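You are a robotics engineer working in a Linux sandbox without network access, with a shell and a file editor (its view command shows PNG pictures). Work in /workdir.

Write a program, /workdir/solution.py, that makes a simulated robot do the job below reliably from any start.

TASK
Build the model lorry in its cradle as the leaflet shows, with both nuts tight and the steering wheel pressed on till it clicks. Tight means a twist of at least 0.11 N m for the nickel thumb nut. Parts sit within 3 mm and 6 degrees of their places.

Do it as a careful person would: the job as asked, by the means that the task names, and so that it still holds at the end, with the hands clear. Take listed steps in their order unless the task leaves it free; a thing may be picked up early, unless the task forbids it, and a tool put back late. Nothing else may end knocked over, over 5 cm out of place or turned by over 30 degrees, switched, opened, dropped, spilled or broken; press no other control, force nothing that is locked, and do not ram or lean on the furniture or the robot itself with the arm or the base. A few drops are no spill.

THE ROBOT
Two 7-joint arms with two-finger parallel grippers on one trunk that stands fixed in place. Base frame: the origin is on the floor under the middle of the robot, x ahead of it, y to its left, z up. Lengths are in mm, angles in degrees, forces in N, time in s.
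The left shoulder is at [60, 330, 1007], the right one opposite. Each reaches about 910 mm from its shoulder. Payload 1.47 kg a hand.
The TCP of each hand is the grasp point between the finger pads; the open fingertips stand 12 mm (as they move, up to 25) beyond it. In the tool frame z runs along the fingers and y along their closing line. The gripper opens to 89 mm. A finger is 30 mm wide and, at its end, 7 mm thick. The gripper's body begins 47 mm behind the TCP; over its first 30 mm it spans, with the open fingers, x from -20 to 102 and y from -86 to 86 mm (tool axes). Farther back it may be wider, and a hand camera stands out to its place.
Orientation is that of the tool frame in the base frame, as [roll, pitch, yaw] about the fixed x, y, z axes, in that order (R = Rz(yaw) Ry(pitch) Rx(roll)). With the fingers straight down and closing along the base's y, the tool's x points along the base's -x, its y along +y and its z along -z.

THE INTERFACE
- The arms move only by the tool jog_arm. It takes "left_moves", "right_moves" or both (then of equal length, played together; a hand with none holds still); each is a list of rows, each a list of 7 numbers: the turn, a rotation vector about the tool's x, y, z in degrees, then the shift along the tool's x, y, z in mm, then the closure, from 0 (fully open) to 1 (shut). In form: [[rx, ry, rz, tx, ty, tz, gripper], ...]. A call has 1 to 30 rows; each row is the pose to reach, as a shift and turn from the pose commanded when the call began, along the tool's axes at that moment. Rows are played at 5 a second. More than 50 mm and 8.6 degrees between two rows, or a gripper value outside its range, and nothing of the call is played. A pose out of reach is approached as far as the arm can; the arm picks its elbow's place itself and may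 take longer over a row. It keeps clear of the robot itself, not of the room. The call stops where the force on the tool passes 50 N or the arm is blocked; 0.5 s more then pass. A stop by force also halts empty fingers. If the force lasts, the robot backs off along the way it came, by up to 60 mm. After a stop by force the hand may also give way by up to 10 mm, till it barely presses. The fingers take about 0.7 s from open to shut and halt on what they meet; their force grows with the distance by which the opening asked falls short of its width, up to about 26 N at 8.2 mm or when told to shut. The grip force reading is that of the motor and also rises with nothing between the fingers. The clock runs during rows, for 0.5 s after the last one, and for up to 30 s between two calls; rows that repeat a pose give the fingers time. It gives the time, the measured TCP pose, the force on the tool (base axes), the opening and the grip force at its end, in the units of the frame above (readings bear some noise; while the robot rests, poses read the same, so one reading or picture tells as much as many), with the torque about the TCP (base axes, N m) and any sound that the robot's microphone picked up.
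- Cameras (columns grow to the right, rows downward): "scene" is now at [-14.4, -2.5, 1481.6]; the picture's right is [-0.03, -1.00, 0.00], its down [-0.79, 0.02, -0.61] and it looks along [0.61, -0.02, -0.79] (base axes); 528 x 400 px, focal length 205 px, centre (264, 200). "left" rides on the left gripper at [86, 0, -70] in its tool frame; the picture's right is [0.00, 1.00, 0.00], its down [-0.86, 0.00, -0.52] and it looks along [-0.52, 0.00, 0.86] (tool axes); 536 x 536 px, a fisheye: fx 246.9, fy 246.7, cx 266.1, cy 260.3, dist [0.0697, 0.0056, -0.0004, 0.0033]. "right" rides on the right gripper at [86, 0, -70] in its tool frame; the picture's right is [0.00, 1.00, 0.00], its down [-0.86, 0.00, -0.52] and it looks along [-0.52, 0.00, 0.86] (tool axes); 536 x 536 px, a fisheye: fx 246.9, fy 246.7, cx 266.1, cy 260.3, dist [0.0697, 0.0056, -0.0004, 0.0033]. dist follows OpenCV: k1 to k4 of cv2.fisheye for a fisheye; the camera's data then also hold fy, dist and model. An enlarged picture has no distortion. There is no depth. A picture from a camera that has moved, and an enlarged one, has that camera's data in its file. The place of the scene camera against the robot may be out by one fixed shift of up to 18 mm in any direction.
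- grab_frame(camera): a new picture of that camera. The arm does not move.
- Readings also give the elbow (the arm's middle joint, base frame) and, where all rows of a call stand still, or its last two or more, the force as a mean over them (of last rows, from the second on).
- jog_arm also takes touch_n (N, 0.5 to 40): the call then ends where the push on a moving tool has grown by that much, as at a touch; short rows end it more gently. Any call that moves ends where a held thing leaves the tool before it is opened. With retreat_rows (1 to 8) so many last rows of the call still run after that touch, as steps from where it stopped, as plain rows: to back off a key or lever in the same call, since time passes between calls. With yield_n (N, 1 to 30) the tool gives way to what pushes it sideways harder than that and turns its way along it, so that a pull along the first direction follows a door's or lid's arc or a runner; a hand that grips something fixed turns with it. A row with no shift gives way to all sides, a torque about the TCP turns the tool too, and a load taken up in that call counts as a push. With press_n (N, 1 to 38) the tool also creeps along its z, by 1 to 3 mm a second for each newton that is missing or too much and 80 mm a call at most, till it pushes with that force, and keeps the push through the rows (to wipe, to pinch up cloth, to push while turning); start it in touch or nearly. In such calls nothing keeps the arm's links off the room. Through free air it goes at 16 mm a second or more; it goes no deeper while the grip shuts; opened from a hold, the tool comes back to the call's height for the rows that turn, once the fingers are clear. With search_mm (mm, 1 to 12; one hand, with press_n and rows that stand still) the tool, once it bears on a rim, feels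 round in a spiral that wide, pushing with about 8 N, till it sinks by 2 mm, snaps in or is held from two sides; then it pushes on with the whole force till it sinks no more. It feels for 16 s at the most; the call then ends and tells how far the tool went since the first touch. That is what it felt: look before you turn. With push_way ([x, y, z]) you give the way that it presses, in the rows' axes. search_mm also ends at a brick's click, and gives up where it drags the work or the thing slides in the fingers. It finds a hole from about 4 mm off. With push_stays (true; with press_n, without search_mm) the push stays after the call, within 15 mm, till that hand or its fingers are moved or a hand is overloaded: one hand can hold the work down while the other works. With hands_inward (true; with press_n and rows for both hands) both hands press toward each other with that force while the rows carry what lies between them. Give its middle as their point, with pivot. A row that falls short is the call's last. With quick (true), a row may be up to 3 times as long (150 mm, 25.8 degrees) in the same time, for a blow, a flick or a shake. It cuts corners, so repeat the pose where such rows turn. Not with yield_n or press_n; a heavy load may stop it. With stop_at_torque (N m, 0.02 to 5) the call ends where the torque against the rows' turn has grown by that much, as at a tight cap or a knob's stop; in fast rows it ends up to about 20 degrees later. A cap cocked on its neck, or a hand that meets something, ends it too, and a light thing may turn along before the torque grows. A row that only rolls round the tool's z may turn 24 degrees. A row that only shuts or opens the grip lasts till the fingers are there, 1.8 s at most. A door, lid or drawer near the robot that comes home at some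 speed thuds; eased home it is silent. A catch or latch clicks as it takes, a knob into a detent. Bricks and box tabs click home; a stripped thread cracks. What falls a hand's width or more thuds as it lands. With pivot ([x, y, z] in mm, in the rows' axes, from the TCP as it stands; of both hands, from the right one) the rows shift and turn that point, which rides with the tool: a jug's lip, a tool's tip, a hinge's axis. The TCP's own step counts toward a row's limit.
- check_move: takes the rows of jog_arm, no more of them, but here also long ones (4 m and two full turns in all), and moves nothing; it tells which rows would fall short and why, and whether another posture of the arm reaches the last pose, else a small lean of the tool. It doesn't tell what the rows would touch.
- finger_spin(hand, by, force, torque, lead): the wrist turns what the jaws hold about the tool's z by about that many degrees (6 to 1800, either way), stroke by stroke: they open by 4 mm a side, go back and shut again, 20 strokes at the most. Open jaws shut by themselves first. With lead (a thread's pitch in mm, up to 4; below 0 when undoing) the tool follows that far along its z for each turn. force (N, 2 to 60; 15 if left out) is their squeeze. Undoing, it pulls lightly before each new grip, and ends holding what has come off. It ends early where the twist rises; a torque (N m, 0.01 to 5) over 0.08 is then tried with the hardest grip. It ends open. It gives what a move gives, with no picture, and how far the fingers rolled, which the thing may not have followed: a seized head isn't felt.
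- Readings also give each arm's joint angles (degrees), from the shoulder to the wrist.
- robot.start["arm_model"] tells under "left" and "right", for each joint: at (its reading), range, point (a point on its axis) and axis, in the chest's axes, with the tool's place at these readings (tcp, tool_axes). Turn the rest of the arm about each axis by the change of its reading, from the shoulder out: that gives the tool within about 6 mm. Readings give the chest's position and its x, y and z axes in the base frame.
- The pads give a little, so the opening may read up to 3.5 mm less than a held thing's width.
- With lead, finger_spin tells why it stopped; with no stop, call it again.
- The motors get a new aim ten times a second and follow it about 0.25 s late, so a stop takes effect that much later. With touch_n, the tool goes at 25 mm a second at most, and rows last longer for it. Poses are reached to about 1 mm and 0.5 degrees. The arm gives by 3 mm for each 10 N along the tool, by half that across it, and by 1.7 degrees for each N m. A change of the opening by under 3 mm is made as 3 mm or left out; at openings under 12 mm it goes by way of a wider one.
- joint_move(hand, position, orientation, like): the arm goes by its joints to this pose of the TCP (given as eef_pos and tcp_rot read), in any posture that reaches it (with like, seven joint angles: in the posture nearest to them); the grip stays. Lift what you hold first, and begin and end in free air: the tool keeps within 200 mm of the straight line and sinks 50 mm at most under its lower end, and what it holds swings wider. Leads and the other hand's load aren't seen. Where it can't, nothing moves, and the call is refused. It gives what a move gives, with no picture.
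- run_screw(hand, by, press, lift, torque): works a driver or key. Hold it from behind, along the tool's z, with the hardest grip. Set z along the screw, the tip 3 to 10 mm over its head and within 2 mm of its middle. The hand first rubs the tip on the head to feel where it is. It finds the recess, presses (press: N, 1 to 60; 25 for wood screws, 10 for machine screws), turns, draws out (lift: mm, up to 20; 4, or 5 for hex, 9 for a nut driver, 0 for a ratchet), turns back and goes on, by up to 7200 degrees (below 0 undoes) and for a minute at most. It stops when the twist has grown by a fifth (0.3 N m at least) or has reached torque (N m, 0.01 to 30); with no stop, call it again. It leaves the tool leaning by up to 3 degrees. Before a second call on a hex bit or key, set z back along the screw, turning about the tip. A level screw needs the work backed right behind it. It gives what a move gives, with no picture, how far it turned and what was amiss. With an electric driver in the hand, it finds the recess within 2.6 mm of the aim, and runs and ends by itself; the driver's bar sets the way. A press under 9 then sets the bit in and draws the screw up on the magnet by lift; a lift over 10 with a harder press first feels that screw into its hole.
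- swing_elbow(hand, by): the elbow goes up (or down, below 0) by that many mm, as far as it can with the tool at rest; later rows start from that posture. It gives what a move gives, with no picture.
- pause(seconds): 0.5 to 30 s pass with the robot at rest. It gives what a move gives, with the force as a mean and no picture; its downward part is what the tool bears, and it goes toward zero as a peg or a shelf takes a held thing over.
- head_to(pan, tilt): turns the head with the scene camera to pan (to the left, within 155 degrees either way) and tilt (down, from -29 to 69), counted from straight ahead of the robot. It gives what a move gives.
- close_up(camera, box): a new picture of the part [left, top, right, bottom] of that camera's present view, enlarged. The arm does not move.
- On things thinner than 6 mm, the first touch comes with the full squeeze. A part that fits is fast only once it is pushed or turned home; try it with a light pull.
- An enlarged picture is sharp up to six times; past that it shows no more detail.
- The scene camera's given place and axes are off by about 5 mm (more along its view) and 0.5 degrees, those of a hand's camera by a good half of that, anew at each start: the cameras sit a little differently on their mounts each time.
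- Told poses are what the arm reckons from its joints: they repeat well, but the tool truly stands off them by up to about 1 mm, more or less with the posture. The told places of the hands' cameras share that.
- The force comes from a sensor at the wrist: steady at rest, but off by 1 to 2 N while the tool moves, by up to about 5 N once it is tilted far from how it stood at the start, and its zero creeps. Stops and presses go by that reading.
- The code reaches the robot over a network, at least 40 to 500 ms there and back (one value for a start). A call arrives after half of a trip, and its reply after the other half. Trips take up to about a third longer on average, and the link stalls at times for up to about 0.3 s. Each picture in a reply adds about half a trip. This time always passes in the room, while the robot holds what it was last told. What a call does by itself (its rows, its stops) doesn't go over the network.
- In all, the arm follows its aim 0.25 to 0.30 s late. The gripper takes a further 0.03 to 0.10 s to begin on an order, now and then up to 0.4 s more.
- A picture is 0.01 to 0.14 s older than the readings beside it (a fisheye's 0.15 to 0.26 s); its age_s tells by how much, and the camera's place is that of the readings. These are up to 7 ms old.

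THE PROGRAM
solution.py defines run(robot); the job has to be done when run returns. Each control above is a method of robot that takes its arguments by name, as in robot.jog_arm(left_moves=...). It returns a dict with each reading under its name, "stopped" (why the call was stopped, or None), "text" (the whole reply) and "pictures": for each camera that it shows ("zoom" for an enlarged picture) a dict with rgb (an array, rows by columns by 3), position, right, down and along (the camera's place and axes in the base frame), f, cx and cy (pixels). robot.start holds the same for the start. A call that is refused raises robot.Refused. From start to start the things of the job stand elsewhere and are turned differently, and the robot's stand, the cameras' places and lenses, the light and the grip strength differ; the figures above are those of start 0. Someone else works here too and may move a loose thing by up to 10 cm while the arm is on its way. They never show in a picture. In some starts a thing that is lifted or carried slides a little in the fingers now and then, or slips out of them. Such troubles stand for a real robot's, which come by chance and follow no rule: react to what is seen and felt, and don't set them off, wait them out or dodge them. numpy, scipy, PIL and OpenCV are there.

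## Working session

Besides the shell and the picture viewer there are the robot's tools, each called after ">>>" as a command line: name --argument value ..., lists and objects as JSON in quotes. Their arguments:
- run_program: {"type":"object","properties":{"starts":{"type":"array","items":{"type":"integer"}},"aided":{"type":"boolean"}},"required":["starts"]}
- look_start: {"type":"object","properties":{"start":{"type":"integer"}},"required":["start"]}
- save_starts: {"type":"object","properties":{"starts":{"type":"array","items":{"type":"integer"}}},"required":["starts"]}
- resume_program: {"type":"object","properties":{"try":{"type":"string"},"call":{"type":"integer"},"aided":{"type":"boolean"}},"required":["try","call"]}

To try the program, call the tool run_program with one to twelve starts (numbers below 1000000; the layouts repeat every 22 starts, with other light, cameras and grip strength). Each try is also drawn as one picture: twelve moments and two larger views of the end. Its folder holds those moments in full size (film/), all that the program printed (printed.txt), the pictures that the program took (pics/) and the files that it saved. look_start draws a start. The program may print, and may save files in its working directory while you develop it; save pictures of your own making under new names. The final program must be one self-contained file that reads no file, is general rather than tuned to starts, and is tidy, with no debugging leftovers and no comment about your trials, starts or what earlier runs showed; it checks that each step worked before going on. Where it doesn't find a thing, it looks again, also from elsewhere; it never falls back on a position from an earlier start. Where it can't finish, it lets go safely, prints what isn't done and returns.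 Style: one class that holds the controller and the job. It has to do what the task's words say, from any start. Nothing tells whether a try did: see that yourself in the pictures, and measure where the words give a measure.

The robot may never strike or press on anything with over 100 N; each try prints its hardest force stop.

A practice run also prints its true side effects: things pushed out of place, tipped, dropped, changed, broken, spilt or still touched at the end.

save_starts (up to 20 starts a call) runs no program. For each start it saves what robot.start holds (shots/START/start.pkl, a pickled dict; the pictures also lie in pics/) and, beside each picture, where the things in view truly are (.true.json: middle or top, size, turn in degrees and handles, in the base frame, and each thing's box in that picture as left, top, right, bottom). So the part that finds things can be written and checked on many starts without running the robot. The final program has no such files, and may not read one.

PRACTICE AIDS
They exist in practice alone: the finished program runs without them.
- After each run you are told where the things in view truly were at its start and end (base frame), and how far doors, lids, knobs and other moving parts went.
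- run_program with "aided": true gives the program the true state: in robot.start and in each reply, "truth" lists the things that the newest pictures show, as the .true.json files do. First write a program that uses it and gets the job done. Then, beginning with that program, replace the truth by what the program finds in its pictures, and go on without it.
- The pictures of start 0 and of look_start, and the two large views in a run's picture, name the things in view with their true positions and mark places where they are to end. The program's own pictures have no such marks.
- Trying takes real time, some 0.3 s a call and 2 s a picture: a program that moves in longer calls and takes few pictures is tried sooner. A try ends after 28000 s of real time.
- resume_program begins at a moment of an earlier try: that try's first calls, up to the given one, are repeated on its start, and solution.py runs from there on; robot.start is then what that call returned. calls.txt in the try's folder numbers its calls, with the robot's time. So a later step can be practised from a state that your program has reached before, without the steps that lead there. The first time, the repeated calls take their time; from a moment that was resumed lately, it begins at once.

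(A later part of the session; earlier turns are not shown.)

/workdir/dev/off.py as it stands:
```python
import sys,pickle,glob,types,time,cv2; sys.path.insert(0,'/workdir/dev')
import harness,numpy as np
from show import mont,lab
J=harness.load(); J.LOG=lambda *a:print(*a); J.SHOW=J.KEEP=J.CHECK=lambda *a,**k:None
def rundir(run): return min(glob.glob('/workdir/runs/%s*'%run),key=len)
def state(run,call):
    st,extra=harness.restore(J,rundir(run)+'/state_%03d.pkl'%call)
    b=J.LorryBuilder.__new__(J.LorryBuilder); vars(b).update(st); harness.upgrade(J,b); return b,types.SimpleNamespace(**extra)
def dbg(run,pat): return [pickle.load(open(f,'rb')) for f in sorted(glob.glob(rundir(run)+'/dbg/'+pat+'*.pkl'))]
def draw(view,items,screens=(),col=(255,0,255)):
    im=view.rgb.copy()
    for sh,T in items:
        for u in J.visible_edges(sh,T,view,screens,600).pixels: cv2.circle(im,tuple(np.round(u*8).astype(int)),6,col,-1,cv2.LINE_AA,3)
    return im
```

```bash
cd /workdir && cat src/7_job.py
```

```text
    # ------------------------------------------------------------ planning

    def plan(self, thing, goals, start=None, roughly=False):
        """The best hand and hold to bring a thing from where it is (or from start) to one of the goals, or None."""
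        kind, start = thing.kind, thing.pose if start is None else start
        if kind.holds is None:
            kind.holds = [holds for frame, width in kind.pinches for holds in holds_of(kind, frame, width)]
        choices = kind.holds + (slanted_holds(kind, start) if roughly else [])
        around, own = np.vstack([self.cloud(thing), self.others]), thinned(kind.shape.cloud, kind.middle)
        ends = (start @ kind.alike, combined(np.array(goals), kind.alike))
        clouds = [thinned(around[around[:, 2] > moved(T, own)[:, 2].min() - 25], moved(T, kind.middle))
                  for T in (start, np.mean(goals, axis=0))]
        clouds[0] -= 0.8 * UP  # the fingertips may come down close to what the thing lies on
        tilts = [[tilt_of(-poses[:, :3, :3] @ holds.turn[:3, 2]) for poses in ends] for holds in choices]
        bounds = [holds.costs.min() + (source.min() + target.min()) / 12 for holds, (source, target) in zip(choices, tilts)]
        best = None
        for number, hand in itertools.product(np.argsort(bounds), HANDS):
            limit = 30 if best is None else best.cost - 0.05
            usable = [np.flatnonzero(tilt < min(MOST_TILT, tilt.min() + 35)) for tilt in tilts[number]]
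            if bounds[number] >= limit or not all(map(len, usable)):
                continue
            found = self.best_hold(hand, choices[number], [poses[i] for poses, i in zip(ends, usable)], [*clouds, own], limit)
            if found is not None:
                best, (goal, turn) = found, divmod(usable[1][found.target], len(kind.alike))
                vars(best).update(thing=thing, goals=goals, goal=goal, turn=kind.alike[turn], roughly=roughly)
        LOG('plan', kind.name, best and (best.hand, 'c%.1f w%d' % (best.cost, best.width), 'tip', moved(best.grip, (0, 0, tip_of(best.width))), angles_of(best.source @ best.grip), angles_of(goals[best.goal] @ best.turn @ best.grip), 'goal %d room %.1f' % (best.goal, best.room)))
        return best

    def best_hold(self, hand, holds, ends, clouds, limit):
        """Of holds that point one way, the best under a limit of cost for one of the poses at each end, or None."""
        width, grips = holds.width, np.repeat([holds.turn], len(holds.places), axis=0)
        grips[:, :3, 3] = holds.places
        if any(stretch_of(self.shoulder[hand], poses @ grips[0]).min() > 720 for poses in ends):
            return None
        boxes, sides = hand_boxes(width, opening_for(width)), []
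        for poses, cloud in zip(ends, clouds):
            tools = poses @ grips[:, None]
            room = np.minimum(3 * (lowest_of(tools, boxes) - self.level) - 1.5, 20)
            sides.append((tools, strain_of(self.shoulder[hand], tools), room, boxes, cloud))
        tools, strains = sides[0][:2]
        strains += abs(wrap(heading(tools[..., :3, 0]) - heading(self.tool(hand)[:3, 0]))) / 300
        for failed in self.failed_holds:
            strains += 2.0 * (np.linalg.norm((tools - failed) @ (20, 0, 20, 1), axis=-1) < 12)
        sides.append((grips[:, None], 0, np.full((len(grips), 1), 3.5), hand_boxes(*[opening_for(width)] * 2), clouds[2]))
        found = cheapest(holds.costs + 0.5 * (hand != self.busy_hand), sides, limit)
        if found is None:
            return None
        cost, hold, (source, target, _) = found
        return SimpleNamespace(cost=cost, hand=hand, width=width, grip=grips[hold], source=ends[0][source], target=target,
                               room=clearance(tools[hold, source], boxes, clouds[0]), shallow=holds.insets[hold] < 3)

    def free_spots(self, thing, near):
        """Places of the table with room for the thing, the handiest first."""
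        room = cKDTree(np.vstack([self.cloud(thing), self.others])[:, :2]).query(self.free_top[:, :2])[0] - thing.kind.size / 2
        reach = np.linalg.norm(self.free_top[:, :2] - self.shoulder[self.nearest_hand(near)][:2], axis=1)
        costs = np.linalg.norm(self.free_top - near, axis=1) + abs(reach - 500) - 4 * np.minimum(room, 65)
        spots = []
        for spot in self.free_top[np.argsort(costs)][room[np.argsort(costs)] > min(15, room.max() - 15)]:
            if len(spots) < 6 and all(np.linalg.norm(spot - other) > 70 for other in spots):
                spots.append(spot)
        return spots

    def plan_removal(self, thing, ways, spots):
        """A plan to put the thing on one of the spots, tilted in one of the ways and headed anyhow, or None."""
        for spot in spots:
            plan = self.plan(thing, [over(spot, thing.kind, T, 4) for T in combined(turns(UP, range(0, 360, 45)), ways)], roughly=True)
            if plan is not None:
                return plan
        return None

    def onward_cost(self, thing, start, routes):
        """The cost of bringing a thing from start to a goal of the first route that there is a hold for."""
        for number, goals in enumerate(routes):
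            plan = self.plan(thing, goals, start)
            if plan is not None:
                return plan.cost + 5 * number
        return np.inf

    def plan_stopover(self, thing, routes):
        """A plan to put the thing on a free spot, or None.

        It is to stand there upright, or else lie there as it does now, so that another hold takes it on by one of
        the routes. Failing that, it is to be more upright than it is, or at least to lie in the open.
        """
        kind, spots = thing.kind, self.free_spots(thing, (thing.pose[:3, 3] + routes[0][0][:3, 3]) / 2)
        board = kind in BOARDS
        for upright, spot in itertools.product((True, False)[board:], spots):
            places = rests = stands = [flat(*spot, yaw) for yaw in np.arange(0, 1 if kind.spin is UP else kind.period, 45)]
            if not upright:
                places = [over(spot, kind, T, 4) for T in turns(UP, range(0, 180 if board else 360, 45)) @ thing.pose]
                rests = [over(spot, kind, levelled(kind, T), 0) for T in places]
            if self.plan(thing, places, roughly=True) is not None:
                costs = [self.onward_cost(thing, T, routes + [stands] * (not upright and not board)) for T in rests]
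                places = [T for T, cost in zip(places, costs) if cost < min(costs) + 2]
                plan = self.plan(thing, places, roughly=True) if places else None
                if plan is not None:
                    return plan
        spots = spots[self.searches % 3:] or spots
        for tilt in np.arange(20, (tilt_of(thing.pose[:3, 2]) - 24) * (not board), 14):
            ways = np.concatenate([turns(axis, (tilt, -tilt)) for axis in (AHEAD, LEFT)])[:1 if kind.spin is UP else 4]
            plan = self.plan_removal(thing, ways, spots[:2])
            if plan is not None:
                return plan
        return self.plan_removal(thing, thing.pose[None], [spot for spot in spots if gap_between(flat(*spot), thing.pose)[0] > 50])

    def plan_drag(self, thing):
        """A hand, its pose with the shut fingertips on top of a thing, and a shift towards the open; or None."""
        points, middle = moved(thing.pose, thing.kind.shape.cloud[::3]), moved(thing.pose, thing.kind.middle)
        around, spot = thinned(np.vstack([self.cloud(thing), self.others]), middle), self.free_spots(thing, middle)[0]
        obstacles = cKDTree(around[around[:, 2] > points[:, 2].min() + 2, :2])

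        def merit(shift):
            gaps = np.minimum(obstacles.query(points[:, :2] + np.outer((0.3, 0.6, 1), shift[:2])[:, None])[0], 30)
            return gaps.mean() + gaps.min(1).mean() - radius_of(middle + shift - spot) / 20

        tops = [max(points[radius_of(points - point) < 4], key=lambda near: near[2]) for point in points[::len(points) // 30 + 1]]
        ways = list(itertools.product(tops, range(0, 360, 30), (-40, -20, 0, 20, 40)))
        tools = np.array([[tool_pose(top + 2 * UP, yaw, lean) @ flat(15 * np.sign(lean), 0, -tip_of(0))] for top, yaw, lean in ways])
        costs = np.array([radius_of(top - middle) / 8 for top, _, _ in ways])
        for shift in sorted(45 * turns(UP, range(0, 360, 15))[:, :3, 0], key=merit)[:-6:-1]:
            for hand in sorted(HANDS, key=lambda hand: hand != self.nearest_hand(middle)):
                sides = [(poses, strain_of(self.shoulder[hand], poses) / 3, np.full((len(ways), 1), 20.0), hand_boxes(0, 0), around)
                         for poses in (tools, flat(*shift / 2) @ tools, flat(*shift) @ tools)]
                found = cheapest(costs, sides, 30)
                if found is not None:
                    LOG('drag', hand, shift, found[0], ways[found[1]])
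                    return hand, tools[found[1], 0], shift
        return None

    # ------------------------------------------------------------ looking closely

    def screens(self, near, *without):
        """The things round a pose that may hide what is being fitted."""
        return [(thing.kind.shape, thing.pose) for thing in self.things_but(self.held, *without)
                if gap_between(thing.pose, near)[0] < 180]

    def portrait(self, hand, thing):
        return self.picture(hand, moved(thing.pose, thing.kind.middle), min(thing.kind.size + 35, 190))

    def refit(self, thing, view):
        """Correct the place and heading of a loose thing; tells whether it is seen well enough for that."""
        kind, screens = thing.kind, self.screens(thing.pose, thing)
        view = weighed(view, kind, self.things_but(thing))
        upright = tilt_of(thing.pose[:3, 2]) < 1
        turn, fits = 0 if upright and kind.spin is UP else 6, []
        places = (thing.pose, outline_match(view, view.evidence, kind.shape, thing.pose, 22)[1])
        guesses = [search(kind.shape, T @ flat(yaw=way), [view], (6, 6, 0, 0, 0, turn), screens, 0.8)[0]
                   for T in places for way in (HALF_TURN if upright and kind.period == 360 else (0,))]
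        for T in (thing.pose, *guesses):
            T, _ = refine(kind.shape, T, [view], (2, 2, 0.3, 0, 0, turn / 2), screens, 0.35)
            T, score = refine(kind.shape, T, [view], (1, 1, 0.3, 0, 0, turn / 4), screens, 0.15)
            fits.append((T, score * (outline_match(view, view.evidence, kind.shape, T, 0)[0] + 0.3)))
        T, score = max(fits, key=lambda fit: fit[1])
        SHOW('refit ' + kind.name, view, [(kind.shape, T)], [f[1] for f in fits], T[:3, 3] - thing.pose[:3, 3], wrap(yaw_of(T) - yaw_of(thing.pose)))
        seen = score > (0.42 * kind.clarity if thing.untouched and kind not in BOARDS else 0.24)
        if seen:
            thing.pose = flat(z=thing.pose[2, 3] - T[2, 3]) @ T
        return seen

    def look_in_hand(self, hand, view=None, doubt=False):
        """Correct where the held thing sits in the fingers, in case it has slid; tells whether it is seen there."""
        thing = self.held
        thing.pose = self.tool(hand) @ inverse(thing.grip)
        if view is None or thing.kind.size < 35:
            view = self.portrait(hand, thing)
        close, shape, before = seen_from(view, view.tool), thing.kind.shape, inverse(thing.grip)

        def amount(T):
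            return visible_edges(shape, T, close, most=9000).weight.sum() + 1e-9

        def fit(reaches, play):
            T = before
            for reach in reaches:
                T, _ = search(shape, T, [close], reach, pitch=0.2 + reach[0] / 12)
            for grain in (0.2, 0.12):
                T, score = refine(shape, T, [close], (max(play, 0.5), 0.3, play, 0.05, play, 0.05), grain=grain)
            return T, score * np.sqrt(min(amount(T) / amount(before), 1))

        T, score = fit([], 0.25)
        other, other_score = fit([(9, 0, 9, 0, 14, 0), (3, 0, 3, 0, 6, 0)], 2)
        slid = other_score > score + (0.07 if doubt else 0.1) and apparent_gap(shape, before, other, close) > 0.9
        LOG('   apparent', round(apparent_gap(shape, before, other, close), 2), 'SLID' * int(slid))
        SHOW('hand ' + thing.kind.name, close, [(shape, other if slid else T)], [score, other_score], ((other if slid else T) - before)[:3, 3], turn_of((other if slid else T) @ thing.grip))
        if slid:
            T, score = other, other_score
        if score > 0.25:
            thing.grip, thing.pose = inverse(T), view.tool @ T
        return score > 0.25

    def guides_of(self, step):
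        return [thing for kind in step.guides for thing in self.of_kind(kind) if thing.done or kind in (CRADLE, HOLDER)]

    def seat_pose(self, step, seat):
        return self.guides_of(step)[0].pose @ seat

    def goals_of(self, step):
        return [self.seat_pose(step, seat) for seat in step.seats]

    def look_at_lorry(self, step, views):
        """Correct the pose of the step's guides and of all that is built on them."""
        guides = self.guides_of(step)
        frame = guides[0].pose
        shape = merged([(thing.kind.shape, inverse(frame) @ thing.pose) for thing in guides])
        screens, rise = self.screens(frame, *guides), float(guides[0].kind is not HOLDER)
        T, _ = search(shape, frame, views, (3, 3, rise, 0, 0, 2), screens)
        T, _ = refine(shape, T, views, (1.5, 1.5, rise, 0, 0, 1), screens, 0.2)
        T, score = refine(shape, T, views, (1, 1, rise / 2, 0.1, 0.1, 0.5), screens, 0.12)
        SHOW('lorry', views[-1], [(shape, T)], score, (T - frame)[:3, 3], turn_of(T @ inverse(frame)), screens=screens)
        if score > 0.25:
            shift = flat(*T[:3, 3], yaw_of(T)) @ inverse(frame)
            for thing in self.things:
                if thing is guides[0] or (thing.seat is not None and RANK[thing.kind.name] > RANK[guides[0].kind.name]):
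                    thing.pose = shift @ thing.pose

    def fit_on_seat(self, thing, goal, views):
        """Fit a thing at or a little over a goal; gives its pose and the score."""
        shape, screens, fits = thing.kind.shape, self.screens(goal, thing), []
        for guess in (goal, thing.pose, flat(z=3) @ goal, flat(z=6) @ goal):
            T, _ = refine(shape, guess, views, (1.5, 1.5, 1.5, 1.5, 1.5, 1.5), screens, 0.3)
            fits.append(refine(shape, T, views, (1, 1, 1, 1, 1, 1), screens, 0.15))
        T, score = max(fits[0], *((T, score - 0.03) for T, score in fits[1:]), key=lambda fit: fit[1])
        SHOW('placed ' + thing.kind.name, views[-1], [(shape, T)], [f[1] for f in fits], screens=screens)
        return T, score

    def seen_on_seat(self, step, thing, seat, hand, height=0.0):
        """Look, in doubt from three places, whether a thing is on its seat or that high over it; None if it is not seen."""
        kind, start, wide, close = thing.kind, self.tool(hand), [], []
        aside = (thing.pose if kind in BOARDS else start)[:3, 1] * (1, 1, 0)
        off_plane = aside @ (start @ CAMERA_MOUNT - thing.pose)[:3, 3]
        for side in np.array([0, 55, -75]) * np.copysign(1, off_plane):
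< truncated lines 232-371 >
... set_down(self, hand, place, height=18):
        """Put the held thing on the table, by touch from a height. Unless it stands upright then, it has to be found anew."""
        thing = self.held
        self.travel(hand, flat(z=height) @ place @ thing.grip)
        self.descend(hand, (place @ thing.grip)[2, 3] - 14, self.load(hand))
        self.release(hand, 35, 24)
        if tilt_of(thing.pose[:3, 2]) < 3 and abs(thing.pose[2, 3] - self.level) < 3 and thing.kind not in BOARDS:
            thing.pose = flat(*thing.pose[:2, 3], self.level, yaw_of(thing.pose))
        else:
            self.forget(thing)

    def put_aside(self, hand):
        """Put the held thing down on a free spot, tilted as it is."""
        thing, tool = self.held, self.tool(hand)
        tools = []
        for spot in self.free_spots(thing, tool[:3, 3]):
            swung = flat(yaw=self.bearing(hand, spot) - self.bearing(hand, tool[:3, 3])) @ tool
            place = swung @ inverse(thing.grip)
            lowest = min(moved(place, thing.kind.shape.corners)[:, 2].min(), lowest_of(swung, self.bulk(hand, 0)[:-1]))
            tools.append(flat(*spot - np.r_[moved(place, thing.kind.middle)[:2], lowest]) @ swung)
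        tool = min(tools, key=lambda tool: strain_of(self.shoulder[hand], tool) > 9)
        self.set_down(hand, self.within_reach(hand, tool) @ inverse(thing.grip), 18 + thing.kind.size / 4)

    def insert(self, step, plan, seat, doubt):
        """Bring the held thing over its seat by sight and lower it there; gives the way that is left."""
        hand, thing = plan.hand, self.held

        def aim(height):
            return flat(z=height) @ self.seat_pose(step, seat) @ plan.turn @ thing.grip

        def look():
            views.append(self.picture(hand, moved(flat(z=step.entry / 2) @ self.seat_pose(step, seat), thing.kind.middle), 160))
            if not self.look_in_hand(hand, views[-1], doubt=doubt):
                raise Setback("the %s is not seen in the fingers" % thing.kind.name)
            views[-1].screens.append((thing.kind.shape, thing.pose))
            self.look_at_lorry(step, views)
            LOG('error', (aim(0) - views[-1].tool)[:2, 3], turn_of(aim(0) @ inverse(views[-1].tool)))

        views = []
        back = -45 * flat(yaw=yaw_of(aim(0)))[:3, 0]
        self.travel(hand, self.raised_clear(hand, flat(*back) @ aim(step.entry + 5)))
        look()
        self.travel(hand, aim(step.entry + 5))
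        for _ in range(3):
            look()
            self.follow(hand, [aim(step.entry + 3)])
            if np.less(gap_between(aim(step.entry + 4), views[-1].tool), (3.5, 2)).all():
                break
        if abs(aim(0) - self.tool(hand))[:2, 3].max() > 0.6:
            self.follow(hand, [aim(step.entry + 3)])
        LOG('hover', (aim(0) - self.tool(hand))[:2, 3], turn_of(aim(0) @ inverse(self.tool(hand))))
        CHECK(locals())
        left = self.lower(hand, aim(step.rest + 0.3))
        LOG('down', round(left, 1), (self.tool(hand) - aim(0))[:3, 3])
        return left

    def fit_in(self, step, plan, seat):
        """Get the held thing onto its seat, or at least well into what guides it there."""
        for attempt in range(3):
            left = self.insert(step, plan, seat, attempt > 0)
            if left < 2 or (attempt == 2 and left < min(step.entry - 4, 7)):
                return
            self.follow(plan.hand, [flat(z=step.entry + 5) @ self.tool(plan.hand)])
        raise Setback("the %s does not go onto its seat" % plan.thing.kind.name)

    def place(self, step, plan, seat):
        hand, thing = plan.hand, self.held
        self.fit_in(step, plan, seat)
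        self.release(hand, step.entry + 15)
        seen = self.seen_on_seat(step, thing, seat, hand, step.rest)
        if seen is None:
            self.forget(thing)
        if not seen:
            raise Setback("the %s is not home" % thing.kind.name)
        self.settle(step, thing, seat)

    def holder_steps(self, board):
        """Steps that stand a board in a free slot of the holder: upright or, unless it stands there already, on its end."""
        if board.kind not in BOARDS or not self.of_kind(HOLDER):
            return []
        holder, length = self.of_kind(HOLDER)[0], board.kind.shape.corners[:, 0].max()
        others = self.cloud(board, holder)
        slots = [flat(0, y, 4) for _, y in BOARDS_IN_HOLDER if np.linalg.norm(others - moved(holder.pose, (0, y, 12)), axis=1).min() > 12]
        standing = abs(board.pose[2, 1]) < 0.2 and self.in_holder(board)
        ways = [np.eye(4), pose((-14, 0, length), 90 * LEFT)][:2 - standing]
        return [make_step(board.kind, (HOLDER,), [slot @ way for slot in slots], 8) for way in ways if slots]

    def stand_in_holder(self, board):
        """Stand a board in the holder, from where its faces can be taken; tells whether there was a way to."""
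        for step in self.holder_steps(board):
            plan = self.plan(board, self.goals_of(step))
            if plan is not None:
                plan = self.pick(plan)
                self.fit_in(step, plan, step.seats[plan.goal])
                self.release(plan.hand, 40)
                self.forget(board)
                return True
        return False

    # ------------------------------------------------------------ fastening

    def press_on(self, step, wheel):
        """Press the steering wheel that stands on its column down with the fingertips till it clicks."""
        hand = self.nearest_hand(wheel.pose[:3, 3])
        bearing = self.bearing(hand, wheel.pose[:3, 3])
        yaw = bearing + wrap(yaw_of(self.cradle.pose) + 90 - bearing, 180)

        def aim(height):
            return tool_pose(moved(self.seat_pose(step, wheel.seat), (0, 0, 9 + tip_of(7) + height)), yaw)

        self.travel(hand, aim(25), 7)
        self.look_at_lorry(step, [self.picture(hand, wheel.pose[:3, 3], 150)])
        self.follow(hand, [aim(9)], touch_n=3)
        touched, clicked = not self.follow(hand, [aim(-2)], step=1, touch_n=2), False
        LOG('touch', (self.tool(hand) - aim(0))[:3, 3])
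        for force in (16, 24, 32):
            if touched and not clicked:
                self.play(hand, [self.tool(hand)] * 10, press_n=force)
                LOG('press', force, self.readings.get("heard"), (self.tool(hand) - aim(0))[:3, 3])
                clicked = "snap" in self.readings["heard"]
        self.follow(hand, [flat(z=20) @ self.tool(hand), aim(30)])
        self.set_jaws(hand, 30)
        if clicked:
            self.look_at_lorry(step, [self.picture(hand, wheel.pose[:3, 3], 150)])
        elif not (touched and self.seen_on_seat(step, wheel, wheel.seat, hand, -1)):
            self.forget(wheel)
            raise Setback("the steering wheel does not click home")
        wheel.done = True

    def roll(self, hand, angle, opening, step=22.0, sink=0, **options):
        """Set the jaws, then turn the hand about its own axis; tells whether it went all the way."""
        self.opening[hand] = opening
        rows = [[0, 0, float(turn), 0, 0, sink * (turn != 0), 1 - opening / FULL_OPENING]
                for turn in np.linspace(0, angle, int(abs(angle) / step) + 2).tolist()]
        return not self.call("jog_arm", **{hand + "_moves": rows}, **options)["stopped"]

    def screw_down(self, step, nut):
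        """Run a nut that stands on its stud down stroke by stroke, and turn it on till it resists a test twist."""
        hand = min(HANDS, key=lambda hand: stretch_of(self.shoulder[hand], tool_pose(nut.pose[:3, 3], 0)))

        def aim(height, yaw):
            return tool_pose(self.seat_pose(step, nut.seat)[:3, 3] + (tip_of(20) + height) * UP, yaw)

        def stroke(angle, height, **options):
            self.roll(hand, -140 - SENSE[hand] * self.joints(hand)[6], 25)
            self.follow(hand, [aim(floor + height, yaw_of(self.tool(hand)))])
            return self.roll(hand, angle, 0, **options)

        yaw = self.bearing(hand, nut.pose[:3, 3]) + 130
        self.travel(hand, aim(27, yaw), 26)
        self.look_at_lorry(step, [self.picture(hand, nut.pose[:3, 3], 150)])
        self.follow(hand, [aim(22, yaw)])
        if not self.follow(hand, [aim(3, yaw)], step=3, touch_n=3):
            raise Setback("the fingers met something beside a nut")
        self.follow(hand, [aim(-2, yaw)], step=1, touch_n=2)
        floor, tight = (self.tool(hand) - aim(0, yaw))[2, 3], False
        LOG('floor', floor)
        self.follow(hand, [aim(floor + 2, yaw)])
        for _ in range(14):
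            if not stroke(280, 2, sink=1, stop_at_torque=0.06):
                stroke(60, 1, step=3, stop_at_torque=FIRM_TWIST)
                tight = not stroke(45, 1, step=3, stop_at_torque=TEST_TWIST)
            if tight or self.width(hand) < 15:
                break
        self.set_jaws(hand, 25)
        self.follow(hand, [flat(z=25) @ self.tool(hand)])
        seen = self.seen_on_seat(step, nut, nut.seat, hand, 0 if tight else step.rest - 3)
        if tight and seen is not False:
            self.settle(step, nut, nut.seat)
            nut.done = True
        elif not tight and not seen:
            nut.seat = None
            if seen is None:
                self.forget(nut)
            raise Setback("a nut does not take the thread")

    # ------------------------------------------------------------ the job

    def retrieve(self, step, seats):
        """Find a missing thing of a step. It may have fallen onto its seat, or have knocked something off."""
        thing, number = self.look_for(step.kind), RANK[step.kind.name]
        for seat in seats:
            if sits(step.kind, thing.pose, flat(z=step.rest) @ self.seat_pose(step, seat)):
                return self.settle(step, thing, seat)
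        return self.inspect(LEAFLET[max(number - 2, 0):number])

    def drag_out(self, thing):
        """Draw a thing that no hold suits towards the open; it has to be found anew."""
        found = self.plan_drag(thing)
        if found is not None:
            hand, tool, shift = found
            self.travel(hand, flat(z=15) @ tool, 0)
            if not self.follow(hand, [flat(z=-6) @ tool], step=1.5, touch_n=2):
                self.follow(hand, [flat(*shift) @ self.tool(hand)], step=4, press_n=3, push_way=(-tool[2, :3]).tolist())
            self.follow(hand, [flat(z=25) @ self.tool(hand)])
        self.forget(thing)
        if found is None:
            raise Setback("no hold suits the " + thing.kind.name)

    def carry_out(self, plan, thing):
        """Take a thing to the free spot that a plan names; with no plan, drag it some way."""
        if plan is None:
            return self.drag_out(thing)
        plan = self.pick(plan)
        return self.set_down(plan.hand, plan.goals[plan.goal] @ plan.turn)

    def in_the_way(self, thing):
        return thing.seat is None and not thing.untouched and overlap(thing, self.cradle) > 0.3

    def advance(self):
        """Do the next thing that the leaflet needs."""
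        step = next(step for step in LEAFLET if self.undone(step))
        kind = step.kind
        if self.held is not None:
            return self.put_aside(self.busy_hand)
        for thing in self.things:
            if thing.seat is not None and not thing.done:
                return (self.screw_down if kind is NUT else self.press_on)(step, thing)
            if thing.kind is not kind and self.in_the_way(thing):
                spots = self.free_spots(thing, thing.pose[:3, 3])
                return self.carry_out(self.plan_removal(thing, thing.pose[None], spots), thing)
        loose = [thing for thing in self.of_kind(kind) if thing.seat is None]
        seats = [seat for seat in step.seats if not any(seat is thing.seat for thing in self.things)]
        goals = [self.seat_pose(step, seat) for seat in seats]
        if kind in BOARDS and not loose and self.missing(HOLDER) and self.searches % 3 < 2:
            return self.look_for(HOLDER)
        if self.missing(kind) and (self.last_seen is not None or not loose):
            return self.retrieve(step, seats)
        loose = [thing for thing in loose if self.in_the_way(thing)] or sorted(loose, key=lambda thing: thing.untouched)
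        plans = list(filter(None, (self.plan(thing, goals) for thing in loose)))
        if plans:
            plan = self.pick(min(plans, key=lambda plan: (not plan.thing.untouched, plan.cost)))
            return self.place(step, plan, seats[plan.goal])
        if kind in BOARDS and self.missing(HOLDER):
            return self.look_for(HOLDER)
        if not any(map(self.stand_in_holder, loose)):
            plans = (self.plan_stopover(thing, [goals, *map(self.goals_of, self.holder_steps(thing))]) for thing in loose)
            self.carry_out(next(filter(None, plans), None), loose[0])
        return None

    def recover(self):
        """After a setback: put down what is still held, and get the hand up."""
        hand = self.busy_hand
        for _ in range(3 * (hand is not None)):
            try:
                self.follow(hand, [self.within_reach(hand, flat(z=30) @ self.tool(hand))])
                if self.held is not None:
                    self.put_aside(hand)
                return
            except Setback as setback:
                print("Setback: %s." % setback)
                LOG('SETBACK', setback)

    def undone(self, step):
        return len(step.seats) - sum(thing.done for thing in self.of_kind(step.kind))

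    def persist(self, action, finished, tries):
        """Repeat an action till it is finished, recovering from setbacks."""
        for _ in range(tries):
            if finished():
                return
            CHECK()
            try:
                action()
            except Setback as setback:
                print("Setback: %s." % setback)
                LOG('SETBACK', setback)
                self.recover()
        if not finished():
            raise Setback("too many setbacks")

    def build(self):
        self.persist(self.survey, lambda: len(self.free_top), 3)
        for number, step in enumerate(LEAFLET, 1):
            self.persist(self.advance, lambda: not any(map(self.undone, LEAFLET[:number])), 8 * len(step.seats) + 16)

    def withdraw(self):
        """Let go of what is held, and take the hands away."""
        try:
            self.recover()
            if self.busy_hand is not None:
                self.park(self.busy_hand)
        except Setback as setback:
            print("The hands could not be cleared: %s." % setback)

    def run(self):
        try:
            self.build()
        except Setback as setback:
            print("Giving up: %s." % setback)
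        self.withdraw()
        left = ["%d x %s" % (self.undone(step), step.kind.name) for step in LEAFLET if self.undone(step)]
        print("Not done: %s." % ", ".join(left) if left else "The lorry is built.")
        LOG('FINISHED', left)


def run(robot):
    LorryBuilder(robot).run()
```

```bash
cd /workdir && cat dev/t4.py && sed -n 50,140p src/3_see.py
```

```text
from off import *
import collections,re
from multiprocessing import Pool
kinds={s.kind.name.replace(' ','_'):s.kind for s in J.LEAFLET}
def one(f):
    v,(T,)=pickle.load(open(f,'rb')); k=kinds[re.search(r'_hand_(.*)\.pkl',f)[1]]
    own=J.coloured(J.tints_of(v)[0],k.colour)
    sil=J.silhouette(v,k.shape,T)>0
    for sh,P in v.screens[:1]:
        try: sil&=J.silhouette(v,types.SimpleNamespace(solids=sh.solids[:8]),P)==0
        except Exception: pass
    return k.name,own[sil].mean() if sil.sum()>20 else -1,f
fs=[f for r in ('045','047','049','052','054') for f in glob.glob('/workdir/runs/%s_*/dbg/*_hand_*.pkl'%r)]
d=collections.defaultdict(list)
with Pool(2) as p:
    for k,s,f in p.imap(one,fs): d[k].append((s,f))
for k,v in d.items():
    v.sort(); s=np.array([x for x,_ in v])
    print('%-15s n%3d'%(k,len(s)),np.percentile(s,[10,25,50,90]).round(2),' '.join('%.2f:%s'%(x,re.sub(r'.*runs/(\d+)_start(\d+)/dbg/(\d+).*',r'\1/\2/\3',r)) for x,r in v[:7]))


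def coloured(tints, colour):
    """The mask of a colour. Purple paint is glossy, and turns brown where it mirrors wood."""
    mask = cv2.inRange(tints, *COLOURS[colour]) // 255
    mirroring = (tints @ np.float32((1, 0.6, -0.08)) > 0.52) & (tints[..., 0] < 0.85) & (tints[..., 1] > -0.1)
    return mask | mirroring if colour == "purple" else mask & ~mirroring if colour == "wood" else mask


def disc(diameter):
    return cv2.getStructuringElement(cv2.MORPH_ELLIPSE, (int(diameter) | 1,) * 2)


def logs_of(rgb):
    return np.log(cv2.blur(rgb.astype(np.float32), (3, 3)) + 15)


def tone_of(rgb, usual=None):
    """The table top's colour in a picture, or the usual one if it shows little of the top."""
    logs = logs_of(rgb)
    green = (abs(logs @ (-0.5, 1, -0.5) - 0.21) < 0.09) & (abs(logs @ (1, 0, -1)) < 0.4)
    if usual is not None and green.mean() < 0.15:
        return usual
    return np.median(logs[green] if green.any() else logs[0], axis=0)


def tints_of(view):
    """Each pixel's colour against the table top's, and the mask of the bare top."""
    red, middle, blue = cv2.split(logs_of(view.rgb) - view.tone)
    tints = cv2.merge([red - middle, blue - middle, (red + middle + blue) / 3])
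    greyness = np.clip(0.77 * tints[..., 0] + 0.64 * tints[..., 1], -0.06, 0.07)
    return tints, np.hypot(tints[..., 0] - 0.77 * greyness, tints[..., 1] - 0.64 * greyness) < 0.06


def fittings_of(shape):
    small = [number for number, solid in enumerate(shape.solids) if np.ptp(solid, axis=0).max() < 30]
    return SimpleNamespace(solids=[shape.solids[i] for i in small], planes=[shape.planes[i] for i in small])


def weighed(view, kind, things):
    """The view with each pixel's evidence for a thing of the kind (0 to 1), and its distance to what is known there.

    The kind's colour speaks for it; the colour of the table, or of a known thing where that stands, speaks against it.
    The fingers and the metal fittings of known things tell nothing.
    """
    tints, bare = tints_of(view)
    size, own = view.rgb.shape[1::-1], coloured(tints, kind.colour)
    grid = lattice(*(np.arange(1, length, 3) for length in size), 0)
    mute = view.screens + [(fittings_of(thing.kind.shape), thing.pose) for thing in things if thing.kind in (CRADLE, CHASSIS, BED)]
    screens = mute + [(thing.kind.shape, thing.pose) for thing in things]
    depth, met = (cv2.resize(values.reshape(grid.shape[:2]).astype(np.float32), size, interpolation=cv2.INTER_NEAREST)
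                  for values in cast(view.pose[:3, 3], rays_of(view, grid.reshape(-1, 3)[:, :2]), screens))
    against = np.float32(bare)
    for colour in {thing.kind.colour for thing in things}:
        covered = np.isin(met, [number for number, thing in enumerate(things, len(mute)) if thing.kind.colour == colour])
        doubt = (tints[..., 1] > MIRRORED.get((kind.colour, colour), np.inf)) * (0.5 + 0.5 * own)
        against = np.maximum(against, (cv2.dilate(covered.astype(np.uint8), disc(9)) & coloured(tints, colour)) * (1 - doubt))
    evidence = np.float32(0.5 * own + 0.5 * (1 - against))
    evidence[(cv2.dilate(np.uint8((met >= 0) & (met < len(mute))), disc(9)) > 0) & (evidence > 0)] = 0.5
    mask = cv2.dilate(np.clip(3 * cv2.blur(evidence, (5, 5)) - 0.3, 0.3, 1), disc(view.fx / 28))
    return SimpleNamespace(**{**vars(view), "evidence": evidence, "depth": depth, "mask": mask})


def silhouette(view, shape, T, corner=(0, 0), size=None):
    """The mask of a shape in a view, or in a window of it."""
    mask = np.zeros(view.rgb.shape[:2] if size is None else size, np.uint8)
    for solid in shape.solids:
        pixels = np.rint((project(view, moved(T, solid)) - corner) * 8).astype(np.int32)
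        cv2.fillConvexPoly(mask, cv2.convexHull(pixels), 1, shift=3)
    return mask


def outline_match(view, evidence, shape, T, reach):
    """How well the shape's silhouette fits the evidence, and its pose, shifted by up to `reach` mm to fit best."""
    if moved(inverse(view.pose) @ T, shape.corners)[:, 2].min() < 50:
        return 0.0, T
    middle = moved(T, shape.corners.mean(0))
    scale = view.fx / ((middle - view.pose[:3, 3]) @ view.pose[:3, 2])
    pixels, margin, slack = project(view, moved(T, shape.corners)), int(4 * scale) + 1, int(reach * scale)
    corner = pixels.min(0).astype(int) - margin
    size = pixels.max(0).astype(int) + margin - corner + 2
    inside = silhouette(view, shape, T, corner, size[::-1])
    ring = cv2.dilate(inside, disc(2 * margin)) - inside
    template = inside / max(inside.sum(), 1) - ring / max(ring.sum(), 1)
    window = cv2.warpAffine(evidence, np.c_[np.eye(2), slack - corner], tuple(size + 2 * slack), borderValue=0.25)
    _, score, _, place = cv2.minMaxLoc(cv2.matchTemplate(window, template.astype(np.float32), cv2.TM_CCORR))
    return score, flat(*(on_level(view, project(view, [middle]) + place - slack, middle[2])[0] - middle)) @ T


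def make_thing(kind, T, score=1.0):
    return SimpleNamespace(kind=kind, pose=T, score=score, seat=None, done=False, untouched=True)
```

```bash
cd /workdir && sed -n 226,371p src/7_job.py
```

```text
    def seen_on_seat(self, step, thing, seat, hand, height=0.0):
        """Look, in doubt from three places, whether a thing is on its seat or that high over it; None if it is not seen."""
        kind, start, wide, close = thing.kind, self.tool(hand), [], []
        aside = (thing.pose if kind in BOARDS else start)[:3, 1] * (1, 1, 0)
        off_plane = aside @ (start @ CAMERA_MOUNT - thing.pose)[:3, 3]
        for side in np.array([0, 55, -75]) * np.copysign(1, off_plane):
            if side:
                self.travel(hand, self.raised_clear(hand, flat(*side * aside) @ start @ flat(-20)))
            wide.append(self.picture(hand, moved(thing.pose, kind.middle), 150))
            close.append(self.portrait(hand, thing) if kind.size < 35 else wide[-1])
            self.look_at_lorry(step, wide)
            goal = flat(z=height) @ self.seat_pose(step, seat)
            T, score = self.fit_on_seat(thing, goal, close)
            edge_on = kind in BOARDS and abs(off_plane + side) < 35
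            if score > SURE * kind.clarity and sits(kind, T, goal) and not edge_on:
                break
        if score < SEEN * kind.clarity:
            return None
        thing.pose = T
        return bool(sits(kind, T, goal))

    def settle(self, step, thing, seat):
        """Note that a thing is on its seat, and done unless it has to be fastened."""
        thing.pose = flat(*thing.pose[:2, 3], self.seat_pose(step, seat)[2, 3], yaw_of(thing.pose))
        thing.seat, thing.done = seat, not step.rest

    def inspect(self, steps):
        """Look whether the things of the steps that are not fastened still sit on their seats."""
        for step in steps:
            for thing in self.of_kind(step.kind):
                if thing.done and not step.rest:
                    hand, middle = self.nearest_hand(thing.pose[:3, 3]), moved(thing.pose, thing.kind.middle)
                    self.travel(hand, self.raised_clear(hand, tool_pose(middle + 75 * UP, self.bearing(hand, middle))))
                    if not self.seen_on_seat(step, thing, thing.seat, hand):
                        self.forget(thing)
                        raise Setback("the %s has been knocked off its seat" % thing.kind.name)

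    # ------------------------------------------------------------ picking and placing

    def approach(self, plan):
        """Look at the plan's thing from close by; gives the plan for the thing as it is seen there."""
        thing = plan.thing
        for _ in range(3):
            hand, aim = plan.hand, plan.source @ plan.grip
            post, opening = flat(*45 * way_out(aim)) @ aim, min(max(plan.width + 24, 50), FULL_OPENING)
            if plan.width < 3:
                aside = np.sign(aim[:3, 1] @ (self.shoulder[hand] - aim[:3, 3]))
                post, opening = flat(z=25) @ aim @ flat(-20, 60 * aside), opening_for(plan.width)
            self.failed_holds.append(aim)  # it stays listed if the arm does not get there
            self.travel(hand, self.raised_clear(hand, post, opening), opening)
            self.failed_holds.pop()
            if not self.refit(thing, self.portrait(hand, thing)):
                with_holder = self.in_holder(thing) and thing.untouched
                self.forget(thing, *filter(self.in_holder, self.things * with_holder), *self.of_kind(HOLDER) * with_holder)
                raise Setback("the %s is not where it was" % thing.kind.name)
            plan = self.plan(thing, plan.goals, roughly=plan.roughly)
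            if plan is None:
                raise Setback("no hold suits the " + thing.kind.name)
            if plan.hand == hand and np.less(gap_between(aim, plan.source @ plan.grip), (25, 25)).all():
                break
        return plan

    def pick(self, plan):
        """Take the plan's thing; gives the plan as it was carried out."""
        if plan.hand == self.busy_hand and abs(self.winding(plan.hand)) > 100:
            self.unwind(plan.hand)
        plan = self.approach(plan)
        thing, hand, aim = plan.thing, plan.hand, plan.source @ plan.grip
        lowest, way = lowest_of(aim, hand_boxes(plan.width, plan.width)), way_out(aim)
        lift = min(moved(thing.pose, thing.kind.shape.corners)[:, 2].max() + 8 - lowest, 45)
        opening = min(opening_for(plan.width) + np.clip(plan.room - 3, 0, 6), FULL_OPENING)
        self.travel(hand, flat(*lift * way) @ aim, opening)
        thing.untouched, self.likely_poses = False, [thing.pose, *plan.goals]
        arrived = self.follow(hand, [flat(*6 * way) @ aim], touch_n=3)
        if arrived and plan.shallow:
            self.follow(hand, [flat(z=-4) @ aim], step=1, touch_n=1.5)
        elif arrived:
            self.follow(hand, [aim], step=3, touch_n=3)
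        short = (self.tool(hand) - aim)[:3, 3]
        arrived = radius_of(short) < 3 and short[2] < (1.2 if plan.shallow else 3)
        if arrived:
            self.set_jaws(hand, max(plan.width - 10, 0))
        if not arrived or not max(plan.width - 4, 0.7) < self.width(hand) < plan.width + 2.5:
            self.set_jaws(hand, opening)
            self.follow(hand, [flat(*lift * way) @ aim])
            self.failed_holds.append(aim)
            self.forget(thing)
            raise Setback("the fingers %s the %s" % ("missed" if arrived else "met something beside", thing.kind.name))
        shift = (inverse(self.tool(hand)) @ plan.source - inverse(plan.grip))[:3, 3]
        LOG('grasp', shift, turn_of(inverse(self.tool(hand)) @ plan.source @ plan.grip), self.width(hand))
        thing.grip, thing.width, self.held = plan.grip @ flat(-shift[0], 0, -shift[2]), self.width(hand), thing
        return plan

    def load(self, hand):
        """The upward force and the tilting torque on a hand at rest."""
        return np.r_[self.readings[hand + "_force"][2], self.readings[hand + "_ft_torque"][:2]]

    def descend(self, hand, height, unloaded):
        """Go straight down to a height, easing past light catches; gives the way that is left and the push there."""
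        push = 0
        for turn in range(24):
            tool = self.tool(hand)
            if tool[2, 3] < height + 0.6:
                break
            if turn % 4 == 0:
                self.follow(hand, [flat(z=height - tool[2, 3]) @ tool], step=1, touch_n=2)
                continue
            self.play(hand, [flat(z=-1) @ tool] * 3)
            push, *torque = self.load(hand) - unloaded
            LOG('step', round(self.tool(hand)[2, 3] - height, 1), round(push, 1), np.round(torque, 2))
            if push > 3 or np.linalg.norm(torque) > 0.13:
                break
        return self.tool(hand)[2, 3] - height, push

    def lower(self, hand, goal):
        """Feel the way down to a pose, trying a step to each side where it catches; gives the way that is left."""
        unloaded, offset = self.load(hand), (goal - self.tool(hand))[:2, 3]
        sides = sorted(itertools.product(range(-2, 3), repeat=2), key=lambda side: np.linalg.norm(side - offset))
        here, tried, least = (0, 0), [], np.inf
        for _ in range(16):
            left, push = self.descend(hand, goal[2, 3], unloaded)
            if left < least - 0.7:
                least, tried = left, []
            tried.append(here)
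            untried = [side for side in sides[:4 if least < 2 else 7] if side not in tried]
            if left < 0.9 or not untried:
                break
            self.play(hand, [flat(*np.subtract(untried[0], here), 1 + max(push, 0) / 2.5) @ self.tool(hand)] * 2)
            here = untried[0]
            LOG('side', here, round(left, 1))
        return left

    def release(self, hand, clear, wider=0):
        """Open the jaws a little, or as much wider as there is room for, and draw the hand up."""
        thing, tool, opening = self.held, self.tool(hand), opening_for(self.width(hand))
        thing.pose, self.held = tool @ inverse(thing.grip), None
        for extra in range(wider, 0, -6):
            boxes = hand_boxes(opening, opening + extra)
            if lowest_of(tool, boxes) > min(self.level + 1, lowest_of(tool, hand_boxes(opening, opening))) - 0.3 \
                    and clearance(tool, boxes, np.vstack([self.cloud(thing), self.others])) > 3:
                opening += extra
                break
        self.set_jaws(hand, opening)
        self.follow(hand, [flat(*clear * way_out(tool)) @ self.tool(hand)])

    def set_down(self, hand, place, height=18):
```

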